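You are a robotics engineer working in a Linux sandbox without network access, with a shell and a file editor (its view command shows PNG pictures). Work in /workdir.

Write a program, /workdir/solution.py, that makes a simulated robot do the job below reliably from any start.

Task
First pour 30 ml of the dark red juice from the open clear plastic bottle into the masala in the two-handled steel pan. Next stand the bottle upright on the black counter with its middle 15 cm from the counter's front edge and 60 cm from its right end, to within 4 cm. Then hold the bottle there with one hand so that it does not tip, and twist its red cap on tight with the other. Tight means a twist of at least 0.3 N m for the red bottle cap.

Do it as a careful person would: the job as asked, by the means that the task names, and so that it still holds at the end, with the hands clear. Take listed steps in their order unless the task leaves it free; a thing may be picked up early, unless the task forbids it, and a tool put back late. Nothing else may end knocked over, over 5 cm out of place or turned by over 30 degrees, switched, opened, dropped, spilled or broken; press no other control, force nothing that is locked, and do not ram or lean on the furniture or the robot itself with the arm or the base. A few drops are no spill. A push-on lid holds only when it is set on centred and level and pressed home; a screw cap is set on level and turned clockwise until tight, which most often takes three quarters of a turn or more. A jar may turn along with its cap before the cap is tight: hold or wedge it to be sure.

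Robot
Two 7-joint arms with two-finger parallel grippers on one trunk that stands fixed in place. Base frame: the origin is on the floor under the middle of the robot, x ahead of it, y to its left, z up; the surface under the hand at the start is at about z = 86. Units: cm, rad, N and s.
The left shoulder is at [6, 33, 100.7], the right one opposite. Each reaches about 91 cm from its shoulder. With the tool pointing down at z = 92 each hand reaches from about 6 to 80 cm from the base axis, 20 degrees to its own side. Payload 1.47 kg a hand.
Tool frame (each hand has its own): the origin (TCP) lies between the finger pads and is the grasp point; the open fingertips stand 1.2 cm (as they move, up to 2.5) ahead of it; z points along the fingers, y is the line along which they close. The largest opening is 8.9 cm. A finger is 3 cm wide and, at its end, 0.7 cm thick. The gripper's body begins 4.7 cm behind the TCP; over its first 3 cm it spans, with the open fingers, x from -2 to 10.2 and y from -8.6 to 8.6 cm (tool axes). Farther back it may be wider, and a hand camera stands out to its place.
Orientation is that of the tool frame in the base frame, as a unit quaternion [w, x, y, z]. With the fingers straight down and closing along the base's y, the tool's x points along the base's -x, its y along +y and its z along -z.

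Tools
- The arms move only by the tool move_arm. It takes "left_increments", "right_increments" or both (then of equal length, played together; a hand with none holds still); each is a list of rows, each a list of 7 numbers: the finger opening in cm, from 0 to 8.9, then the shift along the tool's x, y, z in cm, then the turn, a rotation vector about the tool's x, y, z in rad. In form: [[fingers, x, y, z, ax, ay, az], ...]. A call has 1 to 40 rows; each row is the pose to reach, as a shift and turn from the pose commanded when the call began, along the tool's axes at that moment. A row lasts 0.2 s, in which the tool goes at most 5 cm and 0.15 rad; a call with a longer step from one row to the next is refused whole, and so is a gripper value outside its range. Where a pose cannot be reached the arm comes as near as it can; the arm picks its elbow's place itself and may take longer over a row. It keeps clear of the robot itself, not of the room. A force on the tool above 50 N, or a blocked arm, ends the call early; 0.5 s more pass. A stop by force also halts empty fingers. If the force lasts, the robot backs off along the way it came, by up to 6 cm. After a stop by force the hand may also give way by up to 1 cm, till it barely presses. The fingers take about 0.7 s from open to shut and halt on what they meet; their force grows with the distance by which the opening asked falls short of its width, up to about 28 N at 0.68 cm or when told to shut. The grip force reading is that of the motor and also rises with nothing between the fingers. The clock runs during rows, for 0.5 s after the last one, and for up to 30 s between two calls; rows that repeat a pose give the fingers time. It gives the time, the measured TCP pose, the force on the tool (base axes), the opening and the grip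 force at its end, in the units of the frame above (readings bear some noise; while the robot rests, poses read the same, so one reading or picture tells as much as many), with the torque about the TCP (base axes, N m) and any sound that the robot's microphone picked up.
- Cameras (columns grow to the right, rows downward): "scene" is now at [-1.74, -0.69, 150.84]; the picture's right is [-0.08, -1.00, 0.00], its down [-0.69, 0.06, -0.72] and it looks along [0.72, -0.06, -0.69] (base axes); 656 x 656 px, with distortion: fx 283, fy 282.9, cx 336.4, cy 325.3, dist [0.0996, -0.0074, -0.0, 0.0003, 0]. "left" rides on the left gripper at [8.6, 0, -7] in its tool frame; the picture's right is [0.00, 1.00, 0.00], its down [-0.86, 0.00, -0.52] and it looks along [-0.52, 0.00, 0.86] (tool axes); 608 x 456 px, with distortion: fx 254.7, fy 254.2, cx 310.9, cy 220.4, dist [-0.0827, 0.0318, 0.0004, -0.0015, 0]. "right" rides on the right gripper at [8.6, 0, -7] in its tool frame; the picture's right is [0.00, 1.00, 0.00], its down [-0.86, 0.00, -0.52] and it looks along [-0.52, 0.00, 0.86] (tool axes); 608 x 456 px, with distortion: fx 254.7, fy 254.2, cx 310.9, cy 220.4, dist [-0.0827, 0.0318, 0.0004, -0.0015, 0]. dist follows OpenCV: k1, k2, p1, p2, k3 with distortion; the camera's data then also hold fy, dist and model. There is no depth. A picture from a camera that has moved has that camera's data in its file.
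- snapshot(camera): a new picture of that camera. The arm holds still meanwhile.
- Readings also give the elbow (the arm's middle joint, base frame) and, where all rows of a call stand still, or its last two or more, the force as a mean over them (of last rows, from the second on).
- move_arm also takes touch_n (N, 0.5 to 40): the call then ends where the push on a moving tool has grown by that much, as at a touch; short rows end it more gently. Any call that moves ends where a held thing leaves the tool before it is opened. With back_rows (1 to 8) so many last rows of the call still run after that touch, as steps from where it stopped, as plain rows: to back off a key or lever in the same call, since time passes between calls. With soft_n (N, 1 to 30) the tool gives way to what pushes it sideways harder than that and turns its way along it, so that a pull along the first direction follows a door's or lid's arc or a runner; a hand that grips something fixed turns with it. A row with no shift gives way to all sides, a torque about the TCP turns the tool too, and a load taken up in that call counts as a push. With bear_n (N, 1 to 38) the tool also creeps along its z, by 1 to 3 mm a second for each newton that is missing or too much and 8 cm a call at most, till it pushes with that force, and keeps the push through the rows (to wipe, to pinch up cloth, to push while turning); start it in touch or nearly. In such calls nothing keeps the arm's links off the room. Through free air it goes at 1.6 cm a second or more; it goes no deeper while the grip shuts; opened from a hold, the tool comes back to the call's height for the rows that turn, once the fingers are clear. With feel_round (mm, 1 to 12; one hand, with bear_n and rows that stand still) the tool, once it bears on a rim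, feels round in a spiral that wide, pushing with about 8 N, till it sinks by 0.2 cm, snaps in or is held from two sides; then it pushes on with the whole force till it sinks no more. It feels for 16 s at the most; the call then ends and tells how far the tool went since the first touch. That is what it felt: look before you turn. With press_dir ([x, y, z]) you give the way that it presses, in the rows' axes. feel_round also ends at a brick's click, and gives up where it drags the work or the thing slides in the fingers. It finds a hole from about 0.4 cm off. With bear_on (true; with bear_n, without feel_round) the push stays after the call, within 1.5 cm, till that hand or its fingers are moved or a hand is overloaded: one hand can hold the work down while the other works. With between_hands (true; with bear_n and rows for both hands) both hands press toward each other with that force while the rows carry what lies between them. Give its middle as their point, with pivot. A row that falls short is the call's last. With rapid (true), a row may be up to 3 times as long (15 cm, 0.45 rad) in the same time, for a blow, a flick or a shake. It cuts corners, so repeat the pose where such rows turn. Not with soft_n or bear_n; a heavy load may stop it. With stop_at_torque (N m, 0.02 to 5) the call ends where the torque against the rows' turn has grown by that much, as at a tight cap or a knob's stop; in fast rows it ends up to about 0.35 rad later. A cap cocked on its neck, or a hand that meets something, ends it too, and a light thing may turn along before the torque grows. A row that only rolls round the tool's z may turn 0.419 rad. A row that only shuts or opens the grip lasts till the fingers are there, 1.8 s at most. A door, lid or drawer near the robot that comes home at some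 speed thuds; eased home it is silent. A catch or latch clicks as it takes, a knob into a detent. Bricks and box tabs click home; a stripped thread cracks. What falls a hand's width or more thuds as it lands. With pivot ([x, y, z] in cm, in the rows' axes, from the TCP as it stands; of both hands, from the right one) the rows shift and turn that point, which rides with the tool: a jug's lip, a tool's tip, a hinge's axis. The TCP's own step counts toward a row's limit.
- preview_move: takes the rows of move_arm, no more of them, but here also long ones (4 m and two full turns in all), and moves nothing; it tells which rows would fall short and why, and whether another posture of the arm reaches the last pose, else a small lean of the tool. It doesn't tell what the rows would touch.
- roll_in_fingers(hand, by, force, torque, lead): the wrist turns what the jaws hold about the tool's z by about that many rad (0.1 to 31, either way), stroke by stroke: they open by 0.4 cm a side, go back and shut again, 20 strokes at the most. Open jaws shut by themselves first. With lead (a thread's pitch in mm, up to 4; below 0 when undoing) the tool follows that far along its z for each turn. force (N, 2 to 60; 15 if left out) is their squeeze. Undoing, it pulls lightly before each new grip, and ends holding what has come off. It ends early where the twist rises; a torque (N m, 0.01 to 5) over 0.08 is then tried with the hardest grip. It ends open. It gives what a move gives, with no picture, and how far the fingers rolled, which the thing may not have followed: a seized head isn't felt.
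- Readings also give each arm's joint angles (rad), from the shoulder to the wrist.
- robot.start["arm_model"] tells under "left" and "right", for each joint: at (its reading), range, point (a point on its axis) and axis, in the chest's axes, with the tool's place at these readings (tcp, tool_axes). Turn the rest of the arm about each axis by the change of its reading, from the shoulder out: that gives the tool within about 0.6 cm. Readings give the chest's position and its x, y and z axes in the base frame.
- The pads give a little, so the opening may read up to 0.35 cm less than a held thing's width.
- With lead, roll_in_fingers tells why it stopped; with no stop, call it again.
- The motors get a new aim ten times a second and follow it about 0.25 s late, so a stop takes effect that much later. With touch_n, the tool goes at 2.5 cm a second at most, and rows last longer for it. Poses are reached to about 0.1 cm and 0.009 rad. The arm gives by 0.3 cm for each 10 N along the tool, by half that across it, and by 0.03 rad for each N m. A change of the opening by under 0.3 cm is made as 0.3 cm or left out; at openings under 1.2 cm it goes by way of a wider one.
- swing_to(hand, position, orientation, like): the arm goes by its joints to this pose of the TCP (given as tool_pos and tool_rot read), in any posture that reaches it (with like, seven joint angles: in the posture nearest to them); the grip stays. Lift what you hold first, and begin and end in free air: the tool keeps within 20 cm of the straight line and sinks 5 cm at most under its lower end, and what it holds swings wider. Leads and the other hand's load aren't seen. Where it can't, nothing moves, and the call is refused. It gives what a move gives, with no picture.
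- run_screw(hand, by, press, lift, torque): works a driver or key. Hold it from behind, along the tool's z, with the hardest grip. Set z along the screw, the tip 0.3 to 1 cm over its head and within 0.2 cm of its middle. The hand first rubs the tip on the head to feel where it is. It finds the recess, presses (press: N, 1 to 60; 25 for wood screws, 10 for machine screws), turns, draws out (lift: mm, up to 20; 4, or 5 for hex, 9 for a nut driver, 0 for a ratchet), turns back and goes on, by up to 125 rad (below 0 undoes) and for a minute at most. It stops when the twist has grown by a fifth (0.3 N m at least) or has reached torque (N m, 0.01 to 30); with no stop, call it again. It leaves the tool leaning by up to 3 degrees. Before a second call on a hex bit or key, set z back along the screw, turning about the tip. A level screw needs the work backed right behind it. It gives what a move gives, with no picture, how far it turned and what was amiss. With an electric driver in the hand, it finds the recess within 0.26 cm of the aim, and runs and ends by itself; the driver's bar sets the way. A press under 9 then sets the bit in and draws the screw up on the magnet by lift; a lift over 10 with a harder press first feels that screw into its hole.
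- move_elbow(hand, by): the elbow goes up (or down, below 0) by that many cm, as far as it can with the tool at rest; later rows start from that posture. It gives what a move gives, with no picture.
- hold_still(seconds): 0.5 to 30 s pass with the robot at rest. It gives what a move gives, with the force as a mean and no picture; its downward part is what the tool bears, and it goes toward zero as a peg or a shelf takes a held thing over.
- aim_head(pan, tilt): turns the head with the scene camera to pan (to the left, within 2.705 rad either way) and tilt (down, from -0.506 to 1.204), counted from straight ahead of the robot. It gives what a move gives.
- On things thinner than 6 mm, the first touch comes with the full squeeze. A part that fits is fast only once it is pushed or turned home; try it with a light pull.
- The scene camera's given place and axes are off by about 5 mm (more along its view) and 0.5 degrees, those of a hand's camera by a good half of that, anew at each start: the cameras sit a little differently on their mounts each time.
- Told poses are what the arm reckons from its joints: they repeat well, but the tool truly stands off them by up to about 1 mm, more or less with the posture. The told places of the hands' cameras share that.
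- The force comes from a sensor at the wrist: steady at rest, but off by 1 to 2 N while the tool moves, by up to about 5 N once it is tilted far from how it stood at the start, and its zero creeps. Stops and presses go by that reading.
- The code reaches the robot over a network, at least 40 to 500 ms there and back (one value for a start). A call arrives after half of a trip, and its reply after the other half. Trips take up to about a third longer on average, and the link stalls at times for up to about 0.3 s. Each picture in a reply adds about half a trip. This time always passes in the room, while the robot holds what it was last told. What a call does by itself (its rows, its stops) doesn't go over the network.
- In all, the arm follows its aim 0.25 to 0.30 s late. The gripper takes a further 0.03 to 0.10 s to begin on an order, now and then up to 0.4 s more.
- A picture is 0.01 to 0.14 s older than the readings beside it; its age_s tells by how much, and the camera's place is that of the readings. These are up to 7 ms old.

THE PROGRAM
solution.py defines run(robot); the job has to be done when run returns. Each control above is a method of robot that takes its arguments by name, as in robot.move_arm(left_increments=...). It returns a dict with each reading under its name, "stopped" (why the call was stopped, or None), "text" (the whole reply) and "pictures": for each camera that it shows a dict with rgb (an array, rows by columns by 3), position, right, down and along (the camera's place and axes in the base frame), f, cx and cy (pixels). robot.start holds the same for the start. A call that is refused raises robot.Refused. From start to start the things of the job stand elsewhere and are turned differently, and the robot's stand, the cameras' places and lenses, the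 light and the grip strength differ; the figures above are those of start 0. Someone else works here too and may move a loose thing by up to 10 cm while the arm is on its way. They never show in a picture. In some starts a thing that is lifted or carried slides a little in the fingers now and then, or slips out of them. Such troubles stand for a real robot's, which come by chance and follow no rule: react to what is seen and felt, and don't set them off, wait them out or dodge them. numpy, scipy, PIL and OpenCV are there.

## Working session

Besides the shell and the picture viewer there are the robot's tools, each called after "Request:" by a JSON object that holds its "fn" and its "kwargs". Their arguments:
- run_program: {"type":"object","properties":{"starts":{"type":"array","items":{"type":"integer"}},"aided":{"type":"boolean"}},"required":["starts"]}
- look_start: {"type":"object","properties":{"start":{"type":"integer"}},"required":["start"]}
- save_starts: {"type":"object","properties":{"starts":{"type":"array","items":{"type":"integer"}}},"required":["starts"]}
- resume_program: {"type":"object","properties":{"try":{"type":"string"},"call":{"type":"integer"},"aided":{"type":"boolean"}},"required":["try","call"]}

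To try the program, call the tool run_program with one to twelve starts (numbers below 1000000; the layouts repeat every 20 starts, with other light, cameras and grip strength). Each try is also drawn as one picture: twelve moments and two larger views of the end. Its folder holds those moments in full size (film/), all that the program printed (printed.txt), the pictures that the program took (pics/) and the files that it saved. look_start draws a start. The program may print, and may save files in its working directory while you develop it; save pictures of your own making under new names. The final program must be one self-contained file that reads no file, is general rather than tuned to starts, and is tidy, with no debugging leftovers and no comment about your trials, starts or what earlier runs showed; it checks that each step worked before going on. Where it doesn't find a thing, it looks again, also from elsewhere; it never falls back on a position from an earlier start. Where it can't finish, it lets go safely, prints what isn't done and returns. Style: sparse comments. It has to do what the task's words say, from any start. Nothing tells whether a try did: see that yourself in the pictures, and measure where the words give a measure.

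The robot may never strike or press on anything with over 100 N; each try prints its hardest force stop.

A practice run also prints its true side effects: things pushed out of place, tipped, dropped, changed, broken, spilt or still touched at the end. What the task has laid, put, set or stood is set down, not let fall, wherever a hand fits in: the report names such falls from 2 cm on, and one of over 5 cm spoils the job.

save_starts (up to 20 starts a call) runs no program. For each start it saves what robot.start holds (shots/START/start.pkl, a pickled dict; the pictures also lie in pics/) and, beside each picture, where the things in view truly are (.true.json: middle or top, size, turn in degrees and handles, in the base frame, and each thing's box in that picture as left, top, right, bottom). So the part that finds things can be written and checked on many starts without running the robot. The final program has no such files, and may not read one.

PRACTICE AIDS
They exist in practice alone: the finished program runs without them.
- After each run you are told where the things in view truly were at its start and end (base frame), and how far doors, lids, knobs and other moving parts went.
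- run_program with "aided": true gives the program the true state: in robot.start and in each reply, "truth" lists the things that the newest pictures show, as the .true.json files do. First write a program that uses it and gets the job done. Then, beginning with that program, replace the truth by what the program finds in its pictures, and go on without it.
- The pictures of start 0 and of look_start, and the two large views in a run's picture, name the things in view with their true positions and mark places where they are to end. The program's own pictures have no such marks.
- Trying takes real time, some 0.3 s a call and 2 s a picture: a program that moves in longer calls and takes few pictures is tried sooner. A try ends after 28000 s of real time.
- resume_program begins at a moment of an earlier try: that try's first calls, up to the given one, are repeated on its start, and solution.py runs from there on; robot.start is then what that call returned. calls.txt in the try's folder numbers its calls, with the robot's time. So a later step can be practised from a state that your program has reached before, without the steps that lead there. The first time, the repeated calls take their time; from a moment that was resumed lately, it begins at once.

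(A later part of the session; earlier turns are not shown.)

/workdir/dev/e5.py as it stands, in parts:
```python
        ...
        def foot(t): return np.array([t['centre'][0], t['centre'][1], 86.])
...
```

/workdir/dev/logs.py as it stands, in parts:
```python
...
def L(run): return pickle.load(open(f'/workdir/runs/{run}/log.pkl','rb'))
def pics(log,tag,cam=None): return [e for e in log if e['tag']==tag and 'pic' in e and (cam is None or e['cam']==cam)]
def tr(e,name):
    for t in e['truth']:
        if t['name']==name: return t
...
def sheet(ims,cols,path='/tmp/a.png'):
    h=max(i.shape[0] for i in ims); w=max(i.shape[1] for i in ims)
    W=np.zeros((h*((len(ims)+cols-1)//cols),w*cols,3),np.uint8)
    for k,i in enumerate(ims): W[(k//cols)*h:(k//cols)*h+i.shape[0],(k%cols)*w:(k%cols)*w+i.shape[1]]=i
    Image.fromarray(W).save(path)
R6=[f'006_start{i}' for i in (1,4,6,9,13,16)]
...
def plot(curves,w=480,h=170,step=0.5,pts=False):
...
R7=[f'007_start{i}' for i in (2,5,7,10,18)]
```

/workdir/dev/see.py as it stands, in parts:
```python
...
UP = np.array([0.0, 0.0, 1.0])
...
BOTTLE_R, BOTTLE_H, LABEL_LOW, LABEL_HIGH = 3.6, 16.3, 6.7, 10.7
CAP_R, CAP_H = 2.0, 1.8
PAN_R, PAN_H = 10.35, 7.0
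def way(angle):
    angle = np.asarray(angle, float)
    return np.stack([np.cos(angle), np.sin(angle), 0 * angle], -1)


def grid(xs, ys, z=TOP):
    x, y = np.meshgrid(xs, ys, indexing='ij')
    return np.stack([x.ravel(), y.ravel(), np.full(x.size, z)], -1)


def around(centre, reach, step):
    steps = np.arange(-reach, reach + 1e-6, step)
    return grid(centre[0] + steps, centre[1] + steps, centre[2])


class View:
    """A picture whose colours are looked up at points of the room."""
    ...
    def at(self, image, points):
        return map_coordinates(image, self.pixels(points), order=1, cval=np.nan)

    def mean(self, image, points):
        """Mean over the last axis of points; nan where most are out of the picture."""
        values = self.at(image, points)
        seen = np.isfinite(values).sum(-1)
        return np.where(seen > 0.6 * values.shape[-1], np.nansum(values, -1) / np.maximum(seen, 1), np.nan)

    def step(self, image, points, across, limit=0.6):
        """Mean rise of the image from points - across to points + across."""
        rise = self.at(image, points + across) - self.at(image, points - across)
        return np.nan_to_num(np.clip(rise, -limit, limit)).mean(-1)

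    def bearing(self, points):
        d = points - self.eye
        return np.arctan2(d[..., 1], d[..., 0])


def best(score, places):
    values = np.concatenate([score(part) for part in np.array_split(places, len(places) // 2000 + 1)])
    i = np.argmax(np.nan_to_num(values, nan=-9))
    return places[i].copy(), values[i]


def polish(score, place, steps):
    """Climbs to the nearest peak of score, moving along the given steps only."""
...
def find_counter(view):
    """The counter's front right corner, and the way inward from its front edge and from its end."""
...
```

View /tmp/a.png

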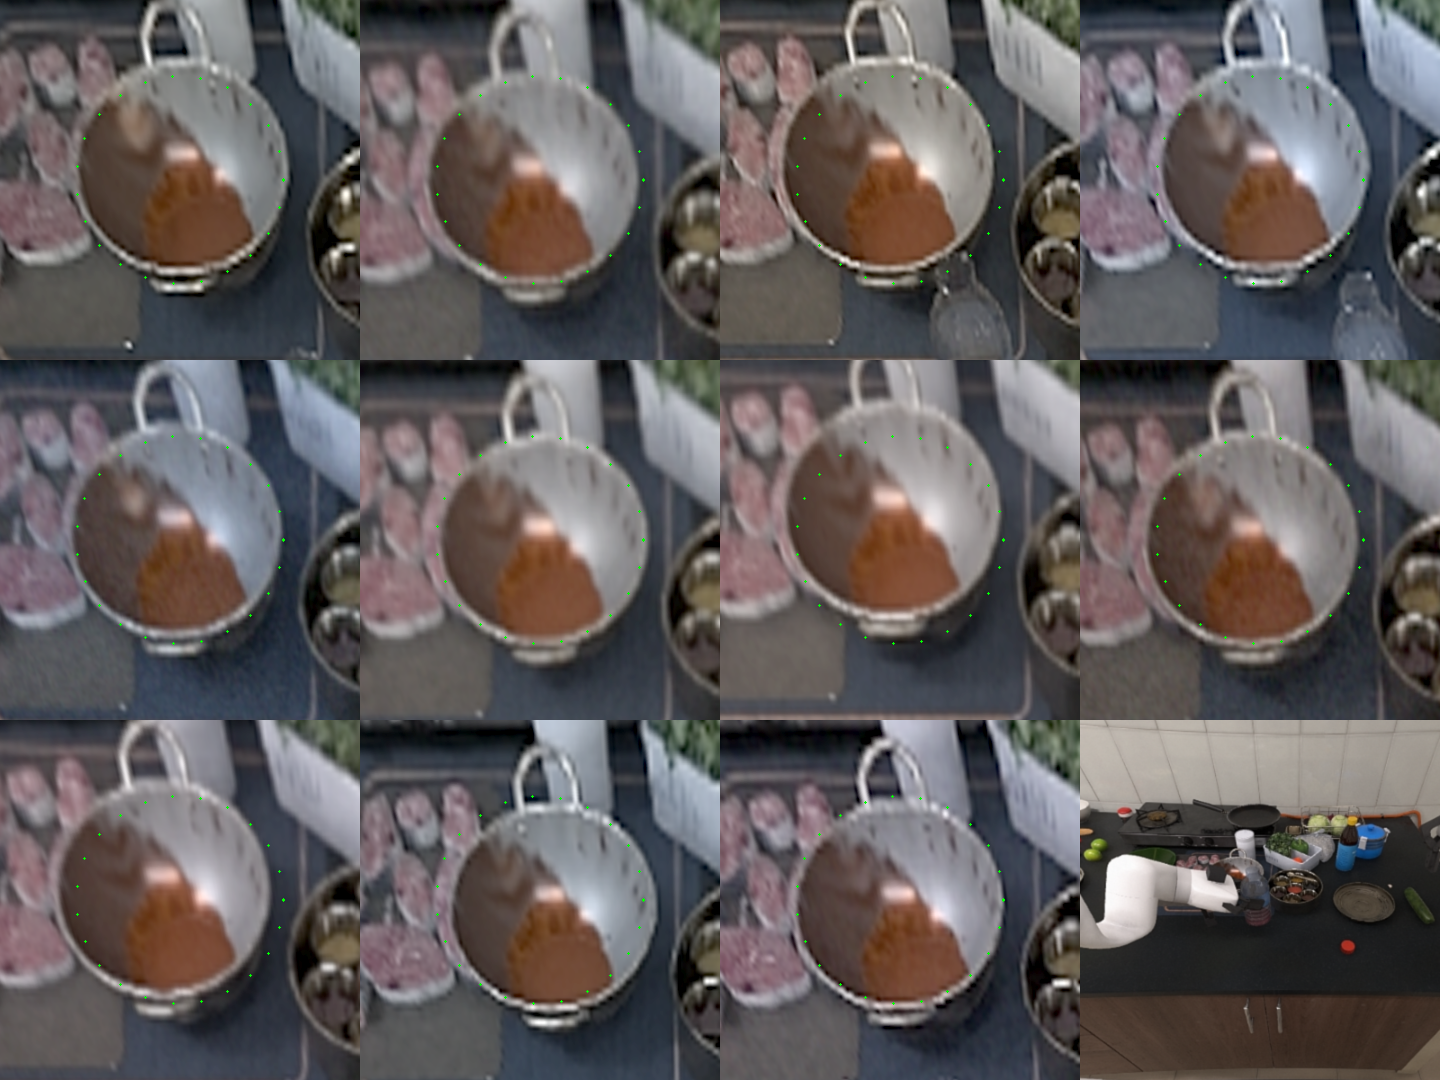

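```bash
cd /workdir/dev; cat >> see.py <<'E'


def disc(radius, z):
    circle = way(np.linspace(0, 2 * np.pi, 12, endpoint=False))
    return np.vstack([circle * radius, circle[::2] * radius / 2]) + z * UP


def find_pan(view, places):
    """The pan: a thin bright rim round a pool of orange masala."""
    orange = np.minimum(view.r - view.b, 2 * (view.r - view.g))
    circle = way(np.linspace(0, 2 * np.pi, 48, endpoint=False))

    def pool(p):
        beyond = way(view.bearing(p))[:, None]
        return view.mean(orange, p[:, None] + 1.5 * beyond + disc(3.0, 2.3)) - view.mean(orange, p[:, None] + disc(16, 0)[:12])

    def rim(p):
        ring = p[:, None] + (PAN_R - 0.15) * circle + PAN_H * UP
        return view.step(view.light, ring - 0.5 * circle, 0.5 * circle, 0.4) - view.step(view.light, ring + 0.5 * circle, 0.5 * circle, 0.4)

    place, _ = best(lambda p: pool(p), places)
    place, _ = best(lambda p: rim(p), around(place, 6, 0.4))
    return place, pool(place[None])[0], rim(place[None])[0]


def find_cap(view, places):
    red = view.r - (view.g + view.b) / 2
    circle = way(np.linspace(0, 2 * np.pi, 16, endpoint=False))

    def score(p):
        inside = view.at(red, p[:, None] + disc(1.3, CAP_H))
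        outside = np.nan_to_num(view.at(red, p[:, None] + 3.8 * circle + 0.9 * UP))
        return np.percentile(inside, 25, axis=1) - np.percentile(outside, 80, axis=1)
    return best(score, places)


def find_bottle(view, places):
    """The bottle: a blue band over a clear waist over red juice."""
    blue, pink = view.b - view.r, view.r - view.g
    turns = np.linspace(-1.1, 1.1, 7)

    def band(p, heights, radius=BOTTLE_R):
        facing = way(view.bearing(p)[:, None] + np.pi + turns)
        return np.concatenate([p[:, None] + radius * facing + z * UP for z in heights], 1)

    def beside(p, heights):
        side = way(view.bearing(p) + np.pi / 2)[:, None]
        return np.concatenate([p[:, None] + k * side + z * UP for z in heights for k in (-5.6, -4.8, 4.8, 5.6)], 1)

    def parts(p):
        label, juice = band(p, (7.2, 8.7, 10.2)), band(p, (0.5, 0.9, 1.3), 3.3)
        blue_label = view.mean(blue, label)
        pink_juice = view.mean(pink, juice)
        return (blue_label - view.mean(blue, beside(p, (7.5, 10))),
                blue_label - view.mean(blue, band(p, (4.5, 5.8))),
                pink_juice - view.mean(pink, np.concatenate([beside(p, (0.5, 1.2)), band(p, (0,), 4.5)], 1)),
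                pink_juice - view.mean(pink, label))

    def score(p):
        return np.prod(np.clip(parts(p), 0.001, 0.5), 0) ** 0.25
    place, value = best(score, places)
    place, value = best(score, around(place, 1.2, 0.2))
    return place, value, np.round(parts(place[None]), 2).ravel()
E
cat > t_find.py <<'E'
from logs import *; from see import *; import time, sys
np.set_printoptions(suppress=True,precision=2,linewidth=200)
def T(e,n):
    t=tr(e,n)
    return np.array(t['centre'][:2]) if t else np.full(2,np.nan)
for r in R6+R7:
    log=L(r); e=pics(log,'survey','scene')[0]; v=View(e['pic']); c,_=find_counter(View(pics(log,'survey','right')[0]['pic']))
    p,a,b=find_pan(v,grid(np.arange(c[0]+10,c[0]+62,1.5),np.arange(c[1]+10,60,1.5)))
    G=grid(np.arange(c[0]+1,c[0]+50,.7),np.arange(c[1]+1,50,.7))
    k,kv=find_cap(v,G); k1,kv1=find_cap(v,G[np.linalg.norm(G-k,axis=1)>5])
    v2=View(pics(log,'survey','right')[0]['pic']); k2,kv2=find_cap(v2,G); k3,kv3=find_cap(v2,G[np.linalg.norm(G-k2,axis=1)>5])
    print(r,'pan',p[:2]-T(e,'kadai pan'),round(a,2),round(b,2),'cap',k[:2]-T(e,'red bottle cap'),round(kv,2),round(kv1,2),k2[:2]-T(e,'red bottle cap'),round(kv2,2),round(kv3,2))
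for r in R6+R7:
    log=L(r); c,_=find_counter(View(pics(log,'survey','right')[0]['pic'])); G=grid(np.arange(c[0]+1,c[0]+50,1.),np.arange(c[1]+10,50,1.))
    print(r)
    for tag,cam in (('survey','scene'),('survey','left'),('hover','left'),('pre','left'),('near','left')):
        e=pics(log,tag,cam)[0]; v=View(e['pic']); t=time.time()
        GG=G[np.linalg.norm((G-v.eye)[:,:2],axis=1)>8]
        p,s,parts=find_bottle(v,GG); dt=time.time()-t
        p2,s2,parts2=find_bottle(v,GG[np.linalg.norm(GG[:,:2]-T(e,'clear bottle'),axis=1)>9])
        print('   %-6s %-5s'%(tag,cam),p[:2]-T(e,'clear bottle'),round(s,2),parts,'| next',round(s2,2),parts2,round(dt,2))
E
python t_find.py 2>&1 | grep -v Warn
```

```text
006_start1 pan [1.22 0.13] 1.07 0.41 cap [-0.28 -0.57] 1.19 0.4 [ 0.42 -1.27] 1.09 0.57
006_start4 pan [0.27 1.5 ] 1.1 0.37 cap [-0.13  1.1 ] 1.1 0.39 [-0.13 -0.3 ] 1.21 0.19
006_start6 pan [1.67 1.62] 1.13 0.42 cap [0.47 0.52] 1.24 0.49 [ 0.47 -0.18] 1.05 0.21
006_start9 pan [1.53 0.28] 1.1 0.45 cap [ 1.03 -0.12] 1.23 0.44 [-0.37 -0.82] 1.19 0.14
006_start13 pan [0.93 0.81] 1.06 0.45 cap [-0.27  0.41] 1.28 0.47 [-0.27 -0.99] 1.06 0.78
006_start16 pan [-0.    0.52] 1.11 0.41 cap [-0.    0.52] 1.19 0.43 [-0.   -0.18] 1.14 0.18
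007_start2 pan [2.7  1.55] 1.11 0.33 cap [ 1.1  -0.35] 1.21 0.44 [-0.3  -0.35] 1.15 0.23
007_start5 pan [0.1  1.53] 1.11 0.4 cap [-1.    0.03] 1.21 0.44 [0.4  0.03] 1.22 0.16
007_start7 pan [1.02 2.16] 1.09 0.42 cap [0.22 1.36] 1.24 0.45 [ 0.92 -0.74] 0.96 0.8
007_start10 pan [-0.67 -0.5 ] 1.13 0.47 cap [-0.67 -0.5 ] 1.2 0.43 [ 0.03 -0.5 ] 1.15 0.13
007_start18 pan [-0.29  0.7 ] 1.14 0.45 cap [-0.99  0.6 ] 1.17 0.44 [-0.29 -0.1 ] 1.11 0.74
006_start1
   survey scene [ 0.32 -0.27] 0.29 [0.16 0.4  0.3  0.38] | next 0.22 [0.45 0.53 0.02 0.53] 0.06
   survey left  [ 0.72 -0.87] 0.4 [0.47 0.35 0.33 0.46] | next 0.36 [0.41 1.01 0.16 0.76] 0.06
   hover  left  [ 30.52 -15.67] 0.39 [0.51 1.1  0.19 0.83] | next 0.39 [0.51 1.1  0.19 0.83] 0.06
   pre    left  [ 0.12 -0.27] 0.37 [0.42 0.29 0.32 0.48] | next 0.2 [0.48 0.82 0.01 0.5 ] 0.06
   near   left  [-0.08  0.13] 0.33 [0.38 0.26 0.28 0.45] | next 0.19 [0.36 0.47 0.03 0.26] 0.06
006_start4
   survey scene [-0.23  0.4 ] 0.28 [0.2  0.35 0.26 0.36] | next 0.23 [0.06 0.19 0.49 0.71] 0.07
   survey left  [-0.23  0.2 ] 0.36 [0.46 0.31 0.27 0.44] | next 0.25 [0.47 0.92 0.03 0.6 ] 0.07
   hover  left  [ 38.97 -11.8 ] 0.28 [0.48 0.62 0.05 0.53] | next 0.28 [0.48 0.62 0.05 0.53] 0.06
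   pre    left  [-0.23  0.2 ] 0.33 [0.41 0.28 0.25 0.42] | next 0.22 [0.29 0.54 0.04 0.37] 0.06
   near   left  [-0.43 -0.2 ] 0.28 [0.39 0.28 0.15 0.35] | next 0.05 [-0.06  0.05  0.38  0.45] 0.06
006_start6
   survey scene [1.07 1.02] 0.39 [0.25 0.49 0.38 0.51] | next 0.22 [0.02 0.4  0.5  0.65] 0.06
   survey left  [-0.13 -0.38] 0.46 [0.52 0.42 0.44 0.6 ] | next 0.3 [0.42 0.88 0.08 0.68] 0.06
   hover  left  [ 25.07 -18.98] 0.34 [0.5  1.05 0.1  0.7 ] | next 0.34 [0.5  1.05 0.1  0.7 ] 0.06
   pre    left  [ 0.87 -0.98] 0.4 [0.42 0.34 0.35 0.53] | next 0.17 [0.33 0.47 0.02 0.32] 0.06
   near   left  [ 0.07 -0.38] 0.34 [0.41 0.26 0.29 0.46] | next 0.18 [0.26 0.27 0.05 0.31] 0.06
006_start9
   survey scene [ 1.33 -0.72] 0.35 [0.21 0.41 0.39 0.48] | next 0.2 [0.39 0.63 0.02 0.59] 0.06
   survey left  [ 0.33 -0.92] 0.47 [0.54 0.44 0.44 0.6 ] | next 0.31 [0.48 1.14 0.08 0.79] 0.06
   hover  left  [ 25.53 -19.52] 0.4 [0.96 1.3  0.21 0.97] | next 0.4 [0.96 1.3  0.21 0.97] 0.05
   pre    left  [ 1.33 -1.32] 0.37 [0.3  0.33 0.37 0.53] | next 0.27 [0.47 0.75 0.05 0.47] 0.06
   near   left  [ 0.13 -0.32] 0.34 [0.37 0.25 0.31 0.47] | next 0.17 [0.19 0.25 0.06 0.26] 0.06
006_start13
   survey scene [0.23 0.41] 0.36 [0.24 0.45 0.35 0.46] | next 0.25 [0.43 0.64 0.04 0.61] 0.06
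   survey left  [ 37.83 -18.59] 0.35 [0.5  1.13 0.12 0.8 ] | next 0.35 [0.5  1.13 0.12 0.8 ] 0.06
   hover  left  [ 38.23 -19.39] 0.37 [0.86 1.27 0.14 0.92] | next 0.37 [0.86 1.27 0.14 0.92] 0.06
   pre    left  [ 0.23 -1.19] 0.4 [0.48 0.35 0.31 0.5 ] | next 0.23 [0.21 0.25 0.17 0.32] 0.06
   near   left  [ 0.03 -0.99] 0.37 [0.46 0.32 0.27 0.45] | next 0.13 [0.2  0.2  0.03 0.23] 0.06
006_start16
   survey scene [-0.   -0.28] 0.27 [0.24 0.36 0.21 0.3 ] | next 0.23 [0.03 0.33 0.5  0.66] 0.07
   survey left  [ 0.4  -0.28] 0.42 [0.5  0.42 0.3  0.49] | next 0.24 [0.32 0.76 0.04 0.56] 0.06
   hover  left  [ 44.4  -22.28] 0.32 [1.12 1.21 0.09 0.86] | next 0.32 [1.12 1.21 0.09 0.86] 0.06
   pre    left  [ 0.2  -0.68] 0.33 [0.44 0.31 0.21 0.41] | next 0.18 [0.36 0.28 0.04 0.25] 0.06
   near   left  [ 0.4  -0.88] 0.29 [0.4  0.27 0.17 0.37] | next 0.16 [0.13 0.14 0.15 0.26] 0.07
007_start2
   survey scene [1.1  0.45] 0.37 [0.28 0.44 0.35 0.45] | next 0.23 [0.06 0.18 0.51 0.72] 0.06
   survey left  [-0.3   0.65] 0.43 [0.57 0.41 0.33 0.53] | next 0.32 [0.55 1.03 0.08 0.71] 0.06
   hover  left  [-0.5   0.65] 0.43 [0.82 0.41 0.32 0.53] | next 0.26 [0.52 0.98 0.04 0.63] 0.09
   pre    left  [-0.3   0.05] 0.37 [0.47 0.34 0.25 0.47] | next 0.16 [0.04 0.21 0.19 0.35] 0.06
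   near   left  [-0.3  -0.15] 0.31 [0.45 0.33 0.15 0.41] | next 0.2 [0.34 0.52 0.03 0.28] 0.06
007_start5
   survey scene [-0.7   0.63] 0.33 [0.28 0.44 0.25 0.38] | next 0.22 [0.03 0.35 0.5  0.69] 0.06
   survey left  [0.1  0.03] 0.43 [0.5  0.45 0.31 0.51] | next 0.26 [0.52 0.92 0.04 0.63] 0.06
   hover  left  [-0.1   0.23] 0.44 [0.59 0.44 0.34 0.54] | next 0.23 [0.54 1.05 0.02 0.62] 0.06
   pre    left  [-0.1   0.23] 0.38 [0.44 0.34 0.29 0.47] | next 0.21 [0.5  0.51 0.02 0.43] 0.06
   near   left  [ 0.1  -0.17] 0.35 [0.44 0.32 0.24 0.43] | next 0.18 [0.38 0.5  0.02 0.27] 0.06
007_start7
   survey scene [0.12 1.16] 0.36 [0.26 0.46 0.31 0.43] | next 0.24 [0.06 0.21 0.54 0.74] 0.06
   survey left  [-0.08 -0.44] 0.41 [0.46 0.4  0.32 0.49] | next 0.36 [0.49 1.17 0.14 0.85] 0.06
   hover  left  [-0.08  0.16] 0.44 [0.65 0.4  0.37 0.55] | next 0.26 [1.19 1.28 0.04 0.88] 0.06
   pre    left  [-0.08 -0.04] 0.4 [0.47 0.33 0.32 0.51] | next 0.26 [0.15 0.28 0.28 0.43] 0.06
   near   left  [ 0.12 -0.44] 0.35 [0.46 0.32 0.24 0.44] | next 0.17 [0.45 0.52 0.01 0.31] 0.06
007_start10
   survey scene [-0.27 -0.9 ] 0.31 [0.21 0.35 0.34 0.38] | next 0.2 [0.06 0.13 0.46 0.69] 0.07
   survey left  [-0.47 -0.7 ] 0.41 [0.56 0.4  0.29 0.51] | next 0.25 [0.5  0.67 0.04 0.4 ] 0.06
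   hover  left  [-0.27 -0.7 ] 0.43 [0.83 0.43 0.3  0.52] | next 0.31 [0.99 1.31 0.08 0.88] 0.06
   pre    left  [-0.47 -1.5 ] 0.35 [0.47 0.31 0.23 0.46] | next 0.21 [0.39 0.52 0.03 0.26] 0.06
   near   left  [-0.47 -1.3 ] 0.3 [0.45 0.31 0.14 0.4 ] | next 0.17 [0.1  0.13 0.18 0.33] 0.06
007_start18
   survey scene [-0.49  0.1 ] 0.38 [0.27 0.46 0.36 0.48] | next 0.26 [0.73 0.71 0.03 0.65] 0.06
   survey left  [ 32.11 -19.9 ] 0.37 [1.21 1.38 0.15 1.01] | next 0.37 [1.21 1.38 0.15 1.01] 0.05
   hover  left  [-0.09  0.9 ] 0.47 [0.52 0.44 0.43 0.61] | next 0.24 [0.7  0.83 0.03 0.5 ] 0.06
   pre    left  [0.11 0.1 ] 0.39 [0.44 0.34 0.33 0.52] | next 0.17 [0.59 0.48 0.01 0.51] 0.06
   near   left  [ 0.51 -0.3 ] 0.34 [0.44 0.28 0.23 0.45] | next 0.16 [0.26 0.46 0.02 0.25] 0.06
```

```bash
cd /workdir/dev; cat >> see.py <<'E'


def fit_cap(view, place, free):
    """Fits the outline of an upright cap whose middle is near place."""
    red = view.r - (view.g + view.b) / 2

    def score(p, gap):
        away = view.bearing(p)[:, None]
        far, near = way(away + np.linspace(-1.4, 1.4, 30)), way(away + np.pi + np.linspace(-1.2, 1.2, 30))
        return -(view.step(red, p[:, None] + (CAP_R - 0.08) * far + CAP_H / 2 * UP, gap * far, 2)
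                 + view.step(red, p[:, None] + CAP_R * near - CAP_H / 2 * UP, gap * near, 2)) / 2

    for gap in (0.5, 0.12):
        place, value = polish(lambda p: score(p, gap), place, gap * np.eye(3)[:free])
    return place, value


def shoulder_offset(view, foot):
    """How far the bottle's shoulder lies to the picture's side of foot."""
    middle = foot + 12 * UP
    sight = (middle - view.eye) / np.linalg.norm(middle - view.eye)
    side = np.cross(UP, sight) / np.linalg.norm(sight[:2])
    rows = middle + np.linspace(-1.5, 2.5, 21)[:, None, None] * np.cross(sight, side)
    across = np.arange(-300, 301) * 0.02
    rise = gaussian_filter1d(np.nan_to_num(view.at(view.light, rows + across[:, None] * side)), 4, order=1)
    shifts, halves = np.arange(-60, 61)[:, None], np.arange(100, 215)
    both = np.minimum(rise[:, 300 + shifts - halves], -rise[:, 300 + shifts + halves])
    score = gaussian_filter1d(np.clip(both, 0, 0.02).max(2).mean(0), 2)
    return side, 0.02 * shifts[np.argmax(score), 0], score
E
cat > t_neck.py <<'E'
from logs import *; from see import *
np.set_printoptions(suppress=True,precision=2,linewidth=200)
ims=[]
for r in R6:
    log=L(r); print(r)
    for tag in ('cap_high','cap_low','cap_at','cap_grip','cap_lift','neck1','neck2'):
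        e=pics(log,tag)[0]; v=View(e['pic']); C=np.array(tr(e,'red bottle cap')['centre']); p,R=e['right']
        c,s=fit_cap(v,C+[.3,.3,0],2); c3,s3=fit_cap(v,C+[.3,.3,0],3)
        line='  %-8s 2d %s %.2f 3d err %s %.2f inhand %s true %s'%(tag,R.T@(c-C),s,R.T@(c3-C),s3,R.T@(c3-p),R.T@(C-p))
        if tag[:4]=='neck':
            B=np.array(tr(e,'clear bottle')['centre']); B[2]=86
            side,off,sc=shoulder_offset(v,B); cy=(R.T@(c3-p))[1]*(R[:,1]@side)
            line+=' neck off %.2f  calibrated %.2f  peak %.4f'%(off,off-cy,sc.max()); ims.append(plot([(np.arange(-60,61)*.02,sc)],w=300,h=120))
        print(line)
sheet(ims,4)
E
python t_neck.py
```

```text
006_start1
  cap_high 2d [-0.42 -0.22  0.  ] 0.48 3d err [ 0.21 -0.36 -2.23] 0.67 inhand [ 0.35 -0.37 22.84] true [ 0.14 -0.01 25.07]
  cap_low  2d [-0.27 -0.28 -0.  ] 0.89 3d err [-0.15 -0.28 -0.23] 0.91 inhand [-0.28 -0.27  8.9 ] true [-0.13  0.01  9.13]
  cap_at   2d [-0.15 -0.25  0.  ] 0.81 3d err [-0.4  -0.26  0.3 ] 0.98 inhand [-0.42 -0.27  2.11] true [-0.03 -0.01  1.81]
  cap_grip 2d [-0.15 -0.27 -0.  ] 0.71 3d err [-0.41 -0.27  0.31] 0.88 inhand [-0.48 -0.26  2.15] true [-0.07  0.01  1.84]
  cap_lift 2d [-0.07 -0.27 -0.  ] 0.65 3d err [-0.4  -0.26  0.4 ] 0.89 inhand [-0.5  -0.21  2.17] true [-0.09  0.05  1.77]
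  neck1    2d [-0.07 -0.26 -0.  ] 0.54 3d err [-0.43 -0.27  0.43] 0.81 inhand [-0.49 -0.3   2.26] true [-0.07 -0.03  1.83] neck off -0.32  calibrated -0.02  peak 0.0166
  neck2    2d [-0.11 -0.57 -0.  ] 0.54 3d err [-0.44 -0.52  0.46] 0.77 inhand [-0.5  -0.45  2.25] true [-0.06  0.08  1.79] neck off -0.52  calibrated -0.07  peak 0.0200
006_start4
  cap_high 2d [-0.12  0.14  0.  ] 0.42 3d err [ 0.59 -0.04 -2.49] 0.63 inhand [ 0.7  -0.06 22.58] true [ 0.11 -0.02 25.07]
  cap_low  2d [ 0.04 -0.03  0.  ] 0.83 3d err [ 0.12 -0.03 -0.17] 0.85 inhand [ 0.01 -0.01  8.96] true [-0.12  0.02  9.13]
  cap_at   2d [ 0.16 -0.02  0.  ] 0.66 3d err [-0.13 -0.02  0.42] 0.93 inhand [-0.13  0.03  2.22] true [0.01 0.05 1.8 ]
  cap_grip 2d [ 0.16 -0.06  0.  ] 0.62 3d err [-0.14 -0.05  0.4 ] 0.85 inhand [-0.11 -0.01  2.22] true [0.02 0.04 1.82]
  cap_lift 2d [ 0.19 -0.05 -0.  ] 0.56 3d err [-0.15  0.01  0.48] 0.85 inhand [-0.15 -0.05  2.3 ] true [ 0.01 -0.06  1.82]
  neck1    2d [0.13 0.04 0.  ] 0.54 3d err [-0.21 -0.02  0.48] 0.80 inhand [-0.11 -0.04  2.38] true [ 0.1  -0.02  1.9 ] neck off -0.02  calibrated 0.02  peak 0.0155
  neck2    2d [ 0.13 -0.17 -0.  ] 0.55 3d err [-0.23 -0.11  0.5 ] 0.69 inhand [-0.18 -0.22  1.79] true [ 0.05 -0.1   1.29] neck off -0.10  calibrated 0.12  peak 0.0196
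006_start6
  cap_high 2d [-0.38  0.52  0.  ] 0.39 3d err [ 0.52  0.22 -3.06] 0.67 inhand [ 0.59  0.21 22.03] true [ 0.07 -0.01 25.09]
  cap_low  2d [-0.33  0.31  0.  ] 0.66 3d err [ 0.08  0.21 -0.76] 0.89 inhand [-0.12  0.09  8.37] true [-0.2  -0.12  9.13]
  cap_at   2d [-0.31  0.24 -0.  ] 0.86 3d err [-0.15  0.23 -0.18] 0.94 inhand [-0.14  0.29  1.53] true [0.01 0.06 1.71]
  cap_grip 2d [-0.34  0.21 -0.  ] 0.80 3d err [-0.19  0.21 -0.18] 0.85 inhand [-0.15  0.18  1.55] true [ 0.04 -0.02  1.73]
  cap_lift 2d [-0.32  0.22  0.  ] 0.84 3d err [-0.25  0.22 -0.09] 0.86 inhand [-0.22  0.16  1.61] true [ 0.02 -0.06  1.7 ]
  neck1    2d [-0.21  0.21  0.  ] 0.80 3d err [-0.15  0.21 -0.07] 0.81 inhand [-0.16  0.15  1.64] true [-0.01 -0.06  1.71] neck off 0.30  calibrated 0.15  peak 0.0170
  neck2    2d [-0.17  0.28  0.  ] 0.70 3d err [-0.07  0.28 -0.13] 0.72 inhand [-0.04  0.18  1.55] true [ 0.03 -0.1   1.68] neck off 0.16  calibrated -0.02  peak 0.0199
006_start9
  cap_high 2d [0.13 0.16 0.  ] 0.36 3d err [ 1.   -0.12 -3.3 ] 0.62 inhand [ 0.92 -0.2  21.76] true [-0.08 -0.08 25.06]
  cap_low  2d [ 0.14  0.05 -0.  ] 0.61 3d err [ 0.59 -0.08 -0.87] 0.85 inhand [0.68 0.01 8.21] true [0.09 0.09 9.08]
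  cap_at   2d [ 0.2  -0.09 -0.  ] 0.84 3d err [ 0.4  -0.08 -0.27] 0.98 inhand [ 0.37 -0.1   1.62] true [-0.03 -0.01  1.89]
  cap_grip 2d [ 0.17 -0.07  0.  ] 0.78 3d err [ 0.36 -0.07 -0.26] 0.90 inhand [ 0.35 -0.08  1.59] true [-0.01 -0.    1.85]
  cap_lift 2d [ 0.16 -0.1  -0.  ] 0.78 3d err [ 0.34 -0.09 -0.23] 0.86 inhand [ 0.38 -0.05  1.65] true [0.04 0.03 1.88]
  neck1    2d [ 0.29 -0.13 -0.  ] 0.78 3d err [ 0.37 -0.13 -0.1 ] 0.79 inhand [ 0.45 -0.08  1.65] true [0.08 0.05 1.75] neck off -0.16  calibrated -0.08  peak 0.0145
  neck2    2d [0.15 0.03 0.  ] 0.72 3d err [ 0.25  0.04 -0.1 ] 0.74 inhand [0.23 0.02 1.75] true [-0.01 -0.01  1.85] neck off 0.06  calibrated 0.04  peak 0.0195
006_start13
  cap_high 2d [0.18 0.33 0.  ] 0.43 3d err [ 0.89  0.08 -2.82] 0.65 inhand [ 0.89 -0.02 22.25] true [ 0.   -0.09 25.07]
  cap_low  2d [ 0.22  0.23 -0.  ] 0.65 3d err [ 0.56  0.18 -0.88] 0.94 inhand [0.59 0.28 8.22] true [0.04 0.1  9.1 ]
  cap_at   2d [ 0.06  0.24 -0.  ] 0.74 3d err [ 0.35  0.22 -0.43] 1.04 inhand [0.23 0.2  1.47] true [-0.11 -0.02  1.9 ]
  cap_grip 2d [0.06 0.3  0.  ] 0.71 3d err [ 0.34  0.28 -0.4 ] 0.96 inhand [0.25 0.27 1.5 ] true [-0.09 -0.01  1.9 ]
  cap_lift 2d [0.04 0.28 0.  ] 0.72 3d err [ 0.27  0.27 -0.3 ] 0.92 inhand [0.2  0.34 1.03] true [-0.07  0.07  1.33]
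  neck1    2d [ 0.04  0.2  -0.  ] 0.58 3d err [ 0.31  0.19 -0.37] 0.83 inhand [0.23 0.22 1.08] true [-0.08  0.04  1.45] neck off 0.04  calibrated -0.18  peak 0.0169
  neck2    2d [ 0.2   0.08 -0.  ] 0.61 3d err [ 0.48  0.11 -0.37] 0.80 inhand [0.32 0.17 0.91] true [-0.16  0.07  1.28] neck off 0.12  calibrated -0.05  peak 0.0200
006_start16
  cap_high 2d [-0.21  0.3   0.  ] 0.39 3d err [ 0.5   0.11 -2.58] 0.63 inhand [ 0.56  0.04 22.5 ] true [ 0.05 -0.06 25.08]
  cap_low  2d [-0.13  0.15 -0.  ] 0.83 3d err [ 0.03  0.15 -0.28] 0.86 inhand [-0.06  0.2   8.87] true [-0.08  0.06  9.15]
  cap_at   2d [-0.03  0.17 -0.  ] 0.76 3d err [-0.28  0.18  0.32] 0.94 inhand [-0.19  0.26  2.1 ] true [0.09 0.08 1.78]
  cap_grip 2d [-0.08  0.16 -0.  ] 0.69 3d err [-0.34  0.19  0.33] 0.85 inhand [-0.21  0.18  2.13] true [ 0.13 -0.01  1.8 ]
  cap_lift 2d [ 0.    0.19 -0.  ] 0.63 3d err [-0.3   0.23  0.4 ] 0.85 inhand [-0.23  0.23  2.15] true [0.07 0.   1.75]
  neck1    2d [0.03 0.2  0.  ] 0.56 3d err [-0.28  0.2   0.43] 0.80 inhand [-0.21  0.16  2.22] true [ 0.07 -0.04  1.79] neck off 0.18  calibrated 0.02  peak 0.0168
  neck2    2d [0.05 0.02 0.  ] 0.55 3d err [-0.25  0.08  0.44] 0.72 inhand [-0.23  0.07  2.2 ] true [ 0.02 -0.01  1.76] neck off 0.02  calibrated -0.05  peak 0.0200
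```

View /tmp/a.png

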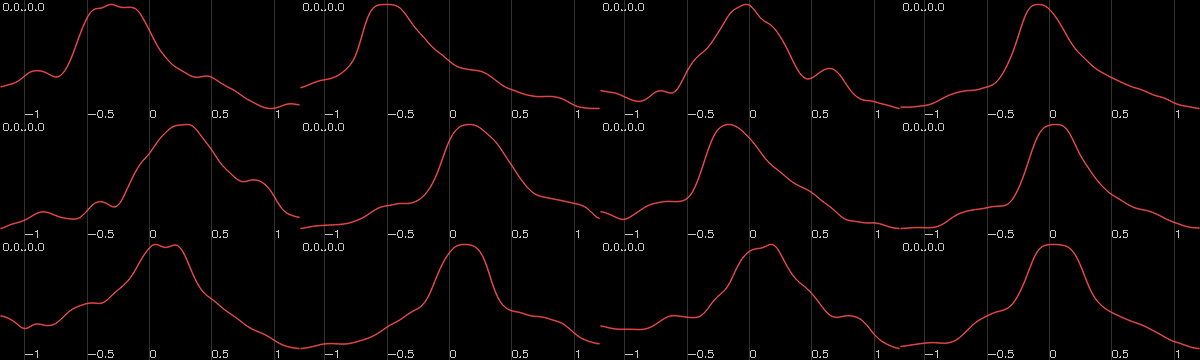

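```bash
cd /workdir/dev; python - <<'E'
s=open('see.py').read()
s=s.replace("""    red = view.r - (view.g + view.b) / 2

    def score(p, gap):
        away""","""    red = np.exp(view.r) - np.exp(view.g)
    red = red / max(np.nan_to_num(view.mean(red, place + disc(1.0, CAP_H / 2))), 20)

    def score(p, gap):
        away""")
s=s.replace("score = gaussian_filter1d(np.clip(both, 0, 0.02).max(2).mean(0), 2)","score = gaussian_filter1d(np.tanh(both.max(2) / 0.04).mean(0), 2)")
open('see.py','w').write(s)
E
python t_neck.py | cut -c1-10,34-200 | grep -v "cap_at\|cap_lift"
```

```text
006_start1
  cap_high 0.44 3d err [-0.49 -0.42  0.37] 0.44 inhand [-0.34 -0.43 25.44] true [ 0.14 -0.01 25.07]
  cap_low  0.50 3d err [-0.42 -0.29  0.36] 0.53 inhand [-0.55 -0.28  9.49] true [-0.13  0.01  9.13]
  cap_grip 0.40 3d err [-0.53 -0.27  0.45] 0.67 inhand [-0.6  -0.26  2.29] true [-0.07  0.01  1.84]
  neck1    0.55 3d err [-0.5  -0.26  0.49] 0.84 inhand [-0.57 -0.29  2.32] true [-0.07 -0.03  1.83] neck off -0.32  calibrated -0.03  peak 0.4394
  neck2    0.66 3d err [-0.49 -0.52  0.48] 0.91 inhand [-0.54 -0.44  2.27] true [-0.06  0.08  1.79] neck off -0.50  calibrated -0.06  peak 0.7370
006_start4
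  cap_high 0.38 3d err [-0.16 -0.07  0.4 ] 0.38 inhand [-0.06 -0.09 25.47] true [ 0.11 -0.02 25.07]
  cap_low  0.47 3d err [-0.15 -0.03  0.44] 0.51 inhand [-0.27 -0.01  9.56] true [-0.12  0.02  9.13]
  cap_grip30 3d err [-0.28 -0.06  0.57] 0.59 inhand [-0.25 -0.02  2.39] true [0.02 0.04 1.82]
  neck1   51 3d err [-0.28 -0.02  0.53] 0.76 inhand [-0.18 -0.04  2.43] true [ 0.1  -0.02  1.9 ] neck off -0.04  calibrated -0.00  peak 0.4064
  neck2    0.56 3d err [-0.28 -0.11  0.52] 0.84 inhand [-0.23 -0.21  1.81] true [ 0.05 -0.1   1.29] neck off -0.08  calibrated 0.13  peak 0.6353
006_start6
  cap_high 0.39 3d err [-0.21  0.24 -0.35] 0.39 inhand [-0.14  0.22 24.74] true [ 0.07 -0.01 25.09]
  cap_low  0.49 3d err [-0.2   0.21 -0.17] 0.50 inhand [-0.4   0.09  8.96] true [-0.2  -0.12  9.13]
  cap_grip 0.56 3d err [-0.33  0.21 -0.03] 0.56 inhand [-0.28  0.19  1.7 ] true [ 0.04 -0.02  1.73]
  neck1    0.71 3d err [-0.23  0.22 -0.01] 0.71 inhand [-0.24  0.16  1.7 ] true [-0.01 -0.06  1.71] neck off 0.26  calibrated 0.10  peak 0.4824
  neck2    0.73 3d err [-0.17  0.28 -0.04] 0.74 inhand [-0.13  0.18  1.64] true [ 0.03 -0.1   1.68] neck off 0.16  calibrated -0.02  peak 0.6437
006_start9
  cap_high 0.37 3d err [ 0.22 -0.15 -0.43] 0.37 inhand [ 0.14 -0.24 24.62] true [-0.08 -0.08 25.06]
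  cap_low  0.46 3d err [ 0.34 -0.08 -0.31] 0.48 inhand [0.43 0.01 8.77] true [0.09 0.09 9.08]
  cap_grip 0.61 3d err [ 0.25 -0.08 -0.14] 0.63 inhand [ 0.25 -0.08  1.71] true [-0.01 -0.    1.85]
  neck1    0.81 3d err [ 0.29 -0.12 -0.03] 0.81 inhand [ 0.37 -0.08  1.72] true [0.08 0.05 1.75] neck off -0.14  calibrated -0.06  peak 0.3556
  neck2   78 3d err [ 0.19  0.04 -0.07] 0.79 inhand [0.18 0.03 1.78] true [-0.01 -0.01  1.85] neck off 0.04  calibrated 0.01  peak 0.5752
006_start1
  cap_high41 3d err [ 0.19  0.06 -0.14] 0.41 inhand [ 0.19 -0.03 24.93] true [ 0.   -0.09 25.07]
  cap_low  0.49 3d err [ 0.34  0.19 -0.37] 0.53 inhand [0.37 0.29 8.73] true [0.04 0.1  9.1 ]
  cap_grip 0.50 3d err [ 0.25  0.29 -0.3 ] 0.66 inhand [0.17 0.27 1.6 ] true [-0.09 -0.01  1.9 ]
  neck1   62 3d err [ 0.26  0.19 -0.34] 0.81 inhand [0.18 0.23 1.11] true [-0.08  0.04  1.45] neck off 0.06  calibrated -0.17  peak 0.4522
  neck2    0.70 3d err [ 0.41  0.1  -0.3 ] 0.87 inhand [0.25 0.17 0.98] true [-0.16  0.07  1.28] neck off 0.10  calibrated -0.07  peak 0.7636
006_start1
  cap_high 0.39 3d err [-0.18  0.09  0.06] 0.39 inhand [-0.13  0.03 25.14] true [ 0.05 -0.06 25.08]
  cap_low  0.48 3d err [-0.25  0.16  0.32] 0.50 inhand [-0.33  0.21  9.47] true [-0.08  0.06  9.15]
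  cap_grip 0.36 3d err [-0.46  0.2   0.48] 0.59 inhand [-0.33  0.19  2.28] true [ 0.13 -0.01  1.8 ]
  neck1    0.54 3d err [-0.36  0.2   0.48] 0.77 inhand [-0.29  0.16  2.27] true [ 0.07 -0.04  1.79] neck off 0.10  calibrated -0.06  peak 0.4599
  neck2   54 3d err [-0.29  0.08  0.46] 0.73 inhand [-0.26  0.07  2.22] true [ 0.02 -0.01  1.76] neck off 0.04  calibrated -0.03  peak 0.7745
```

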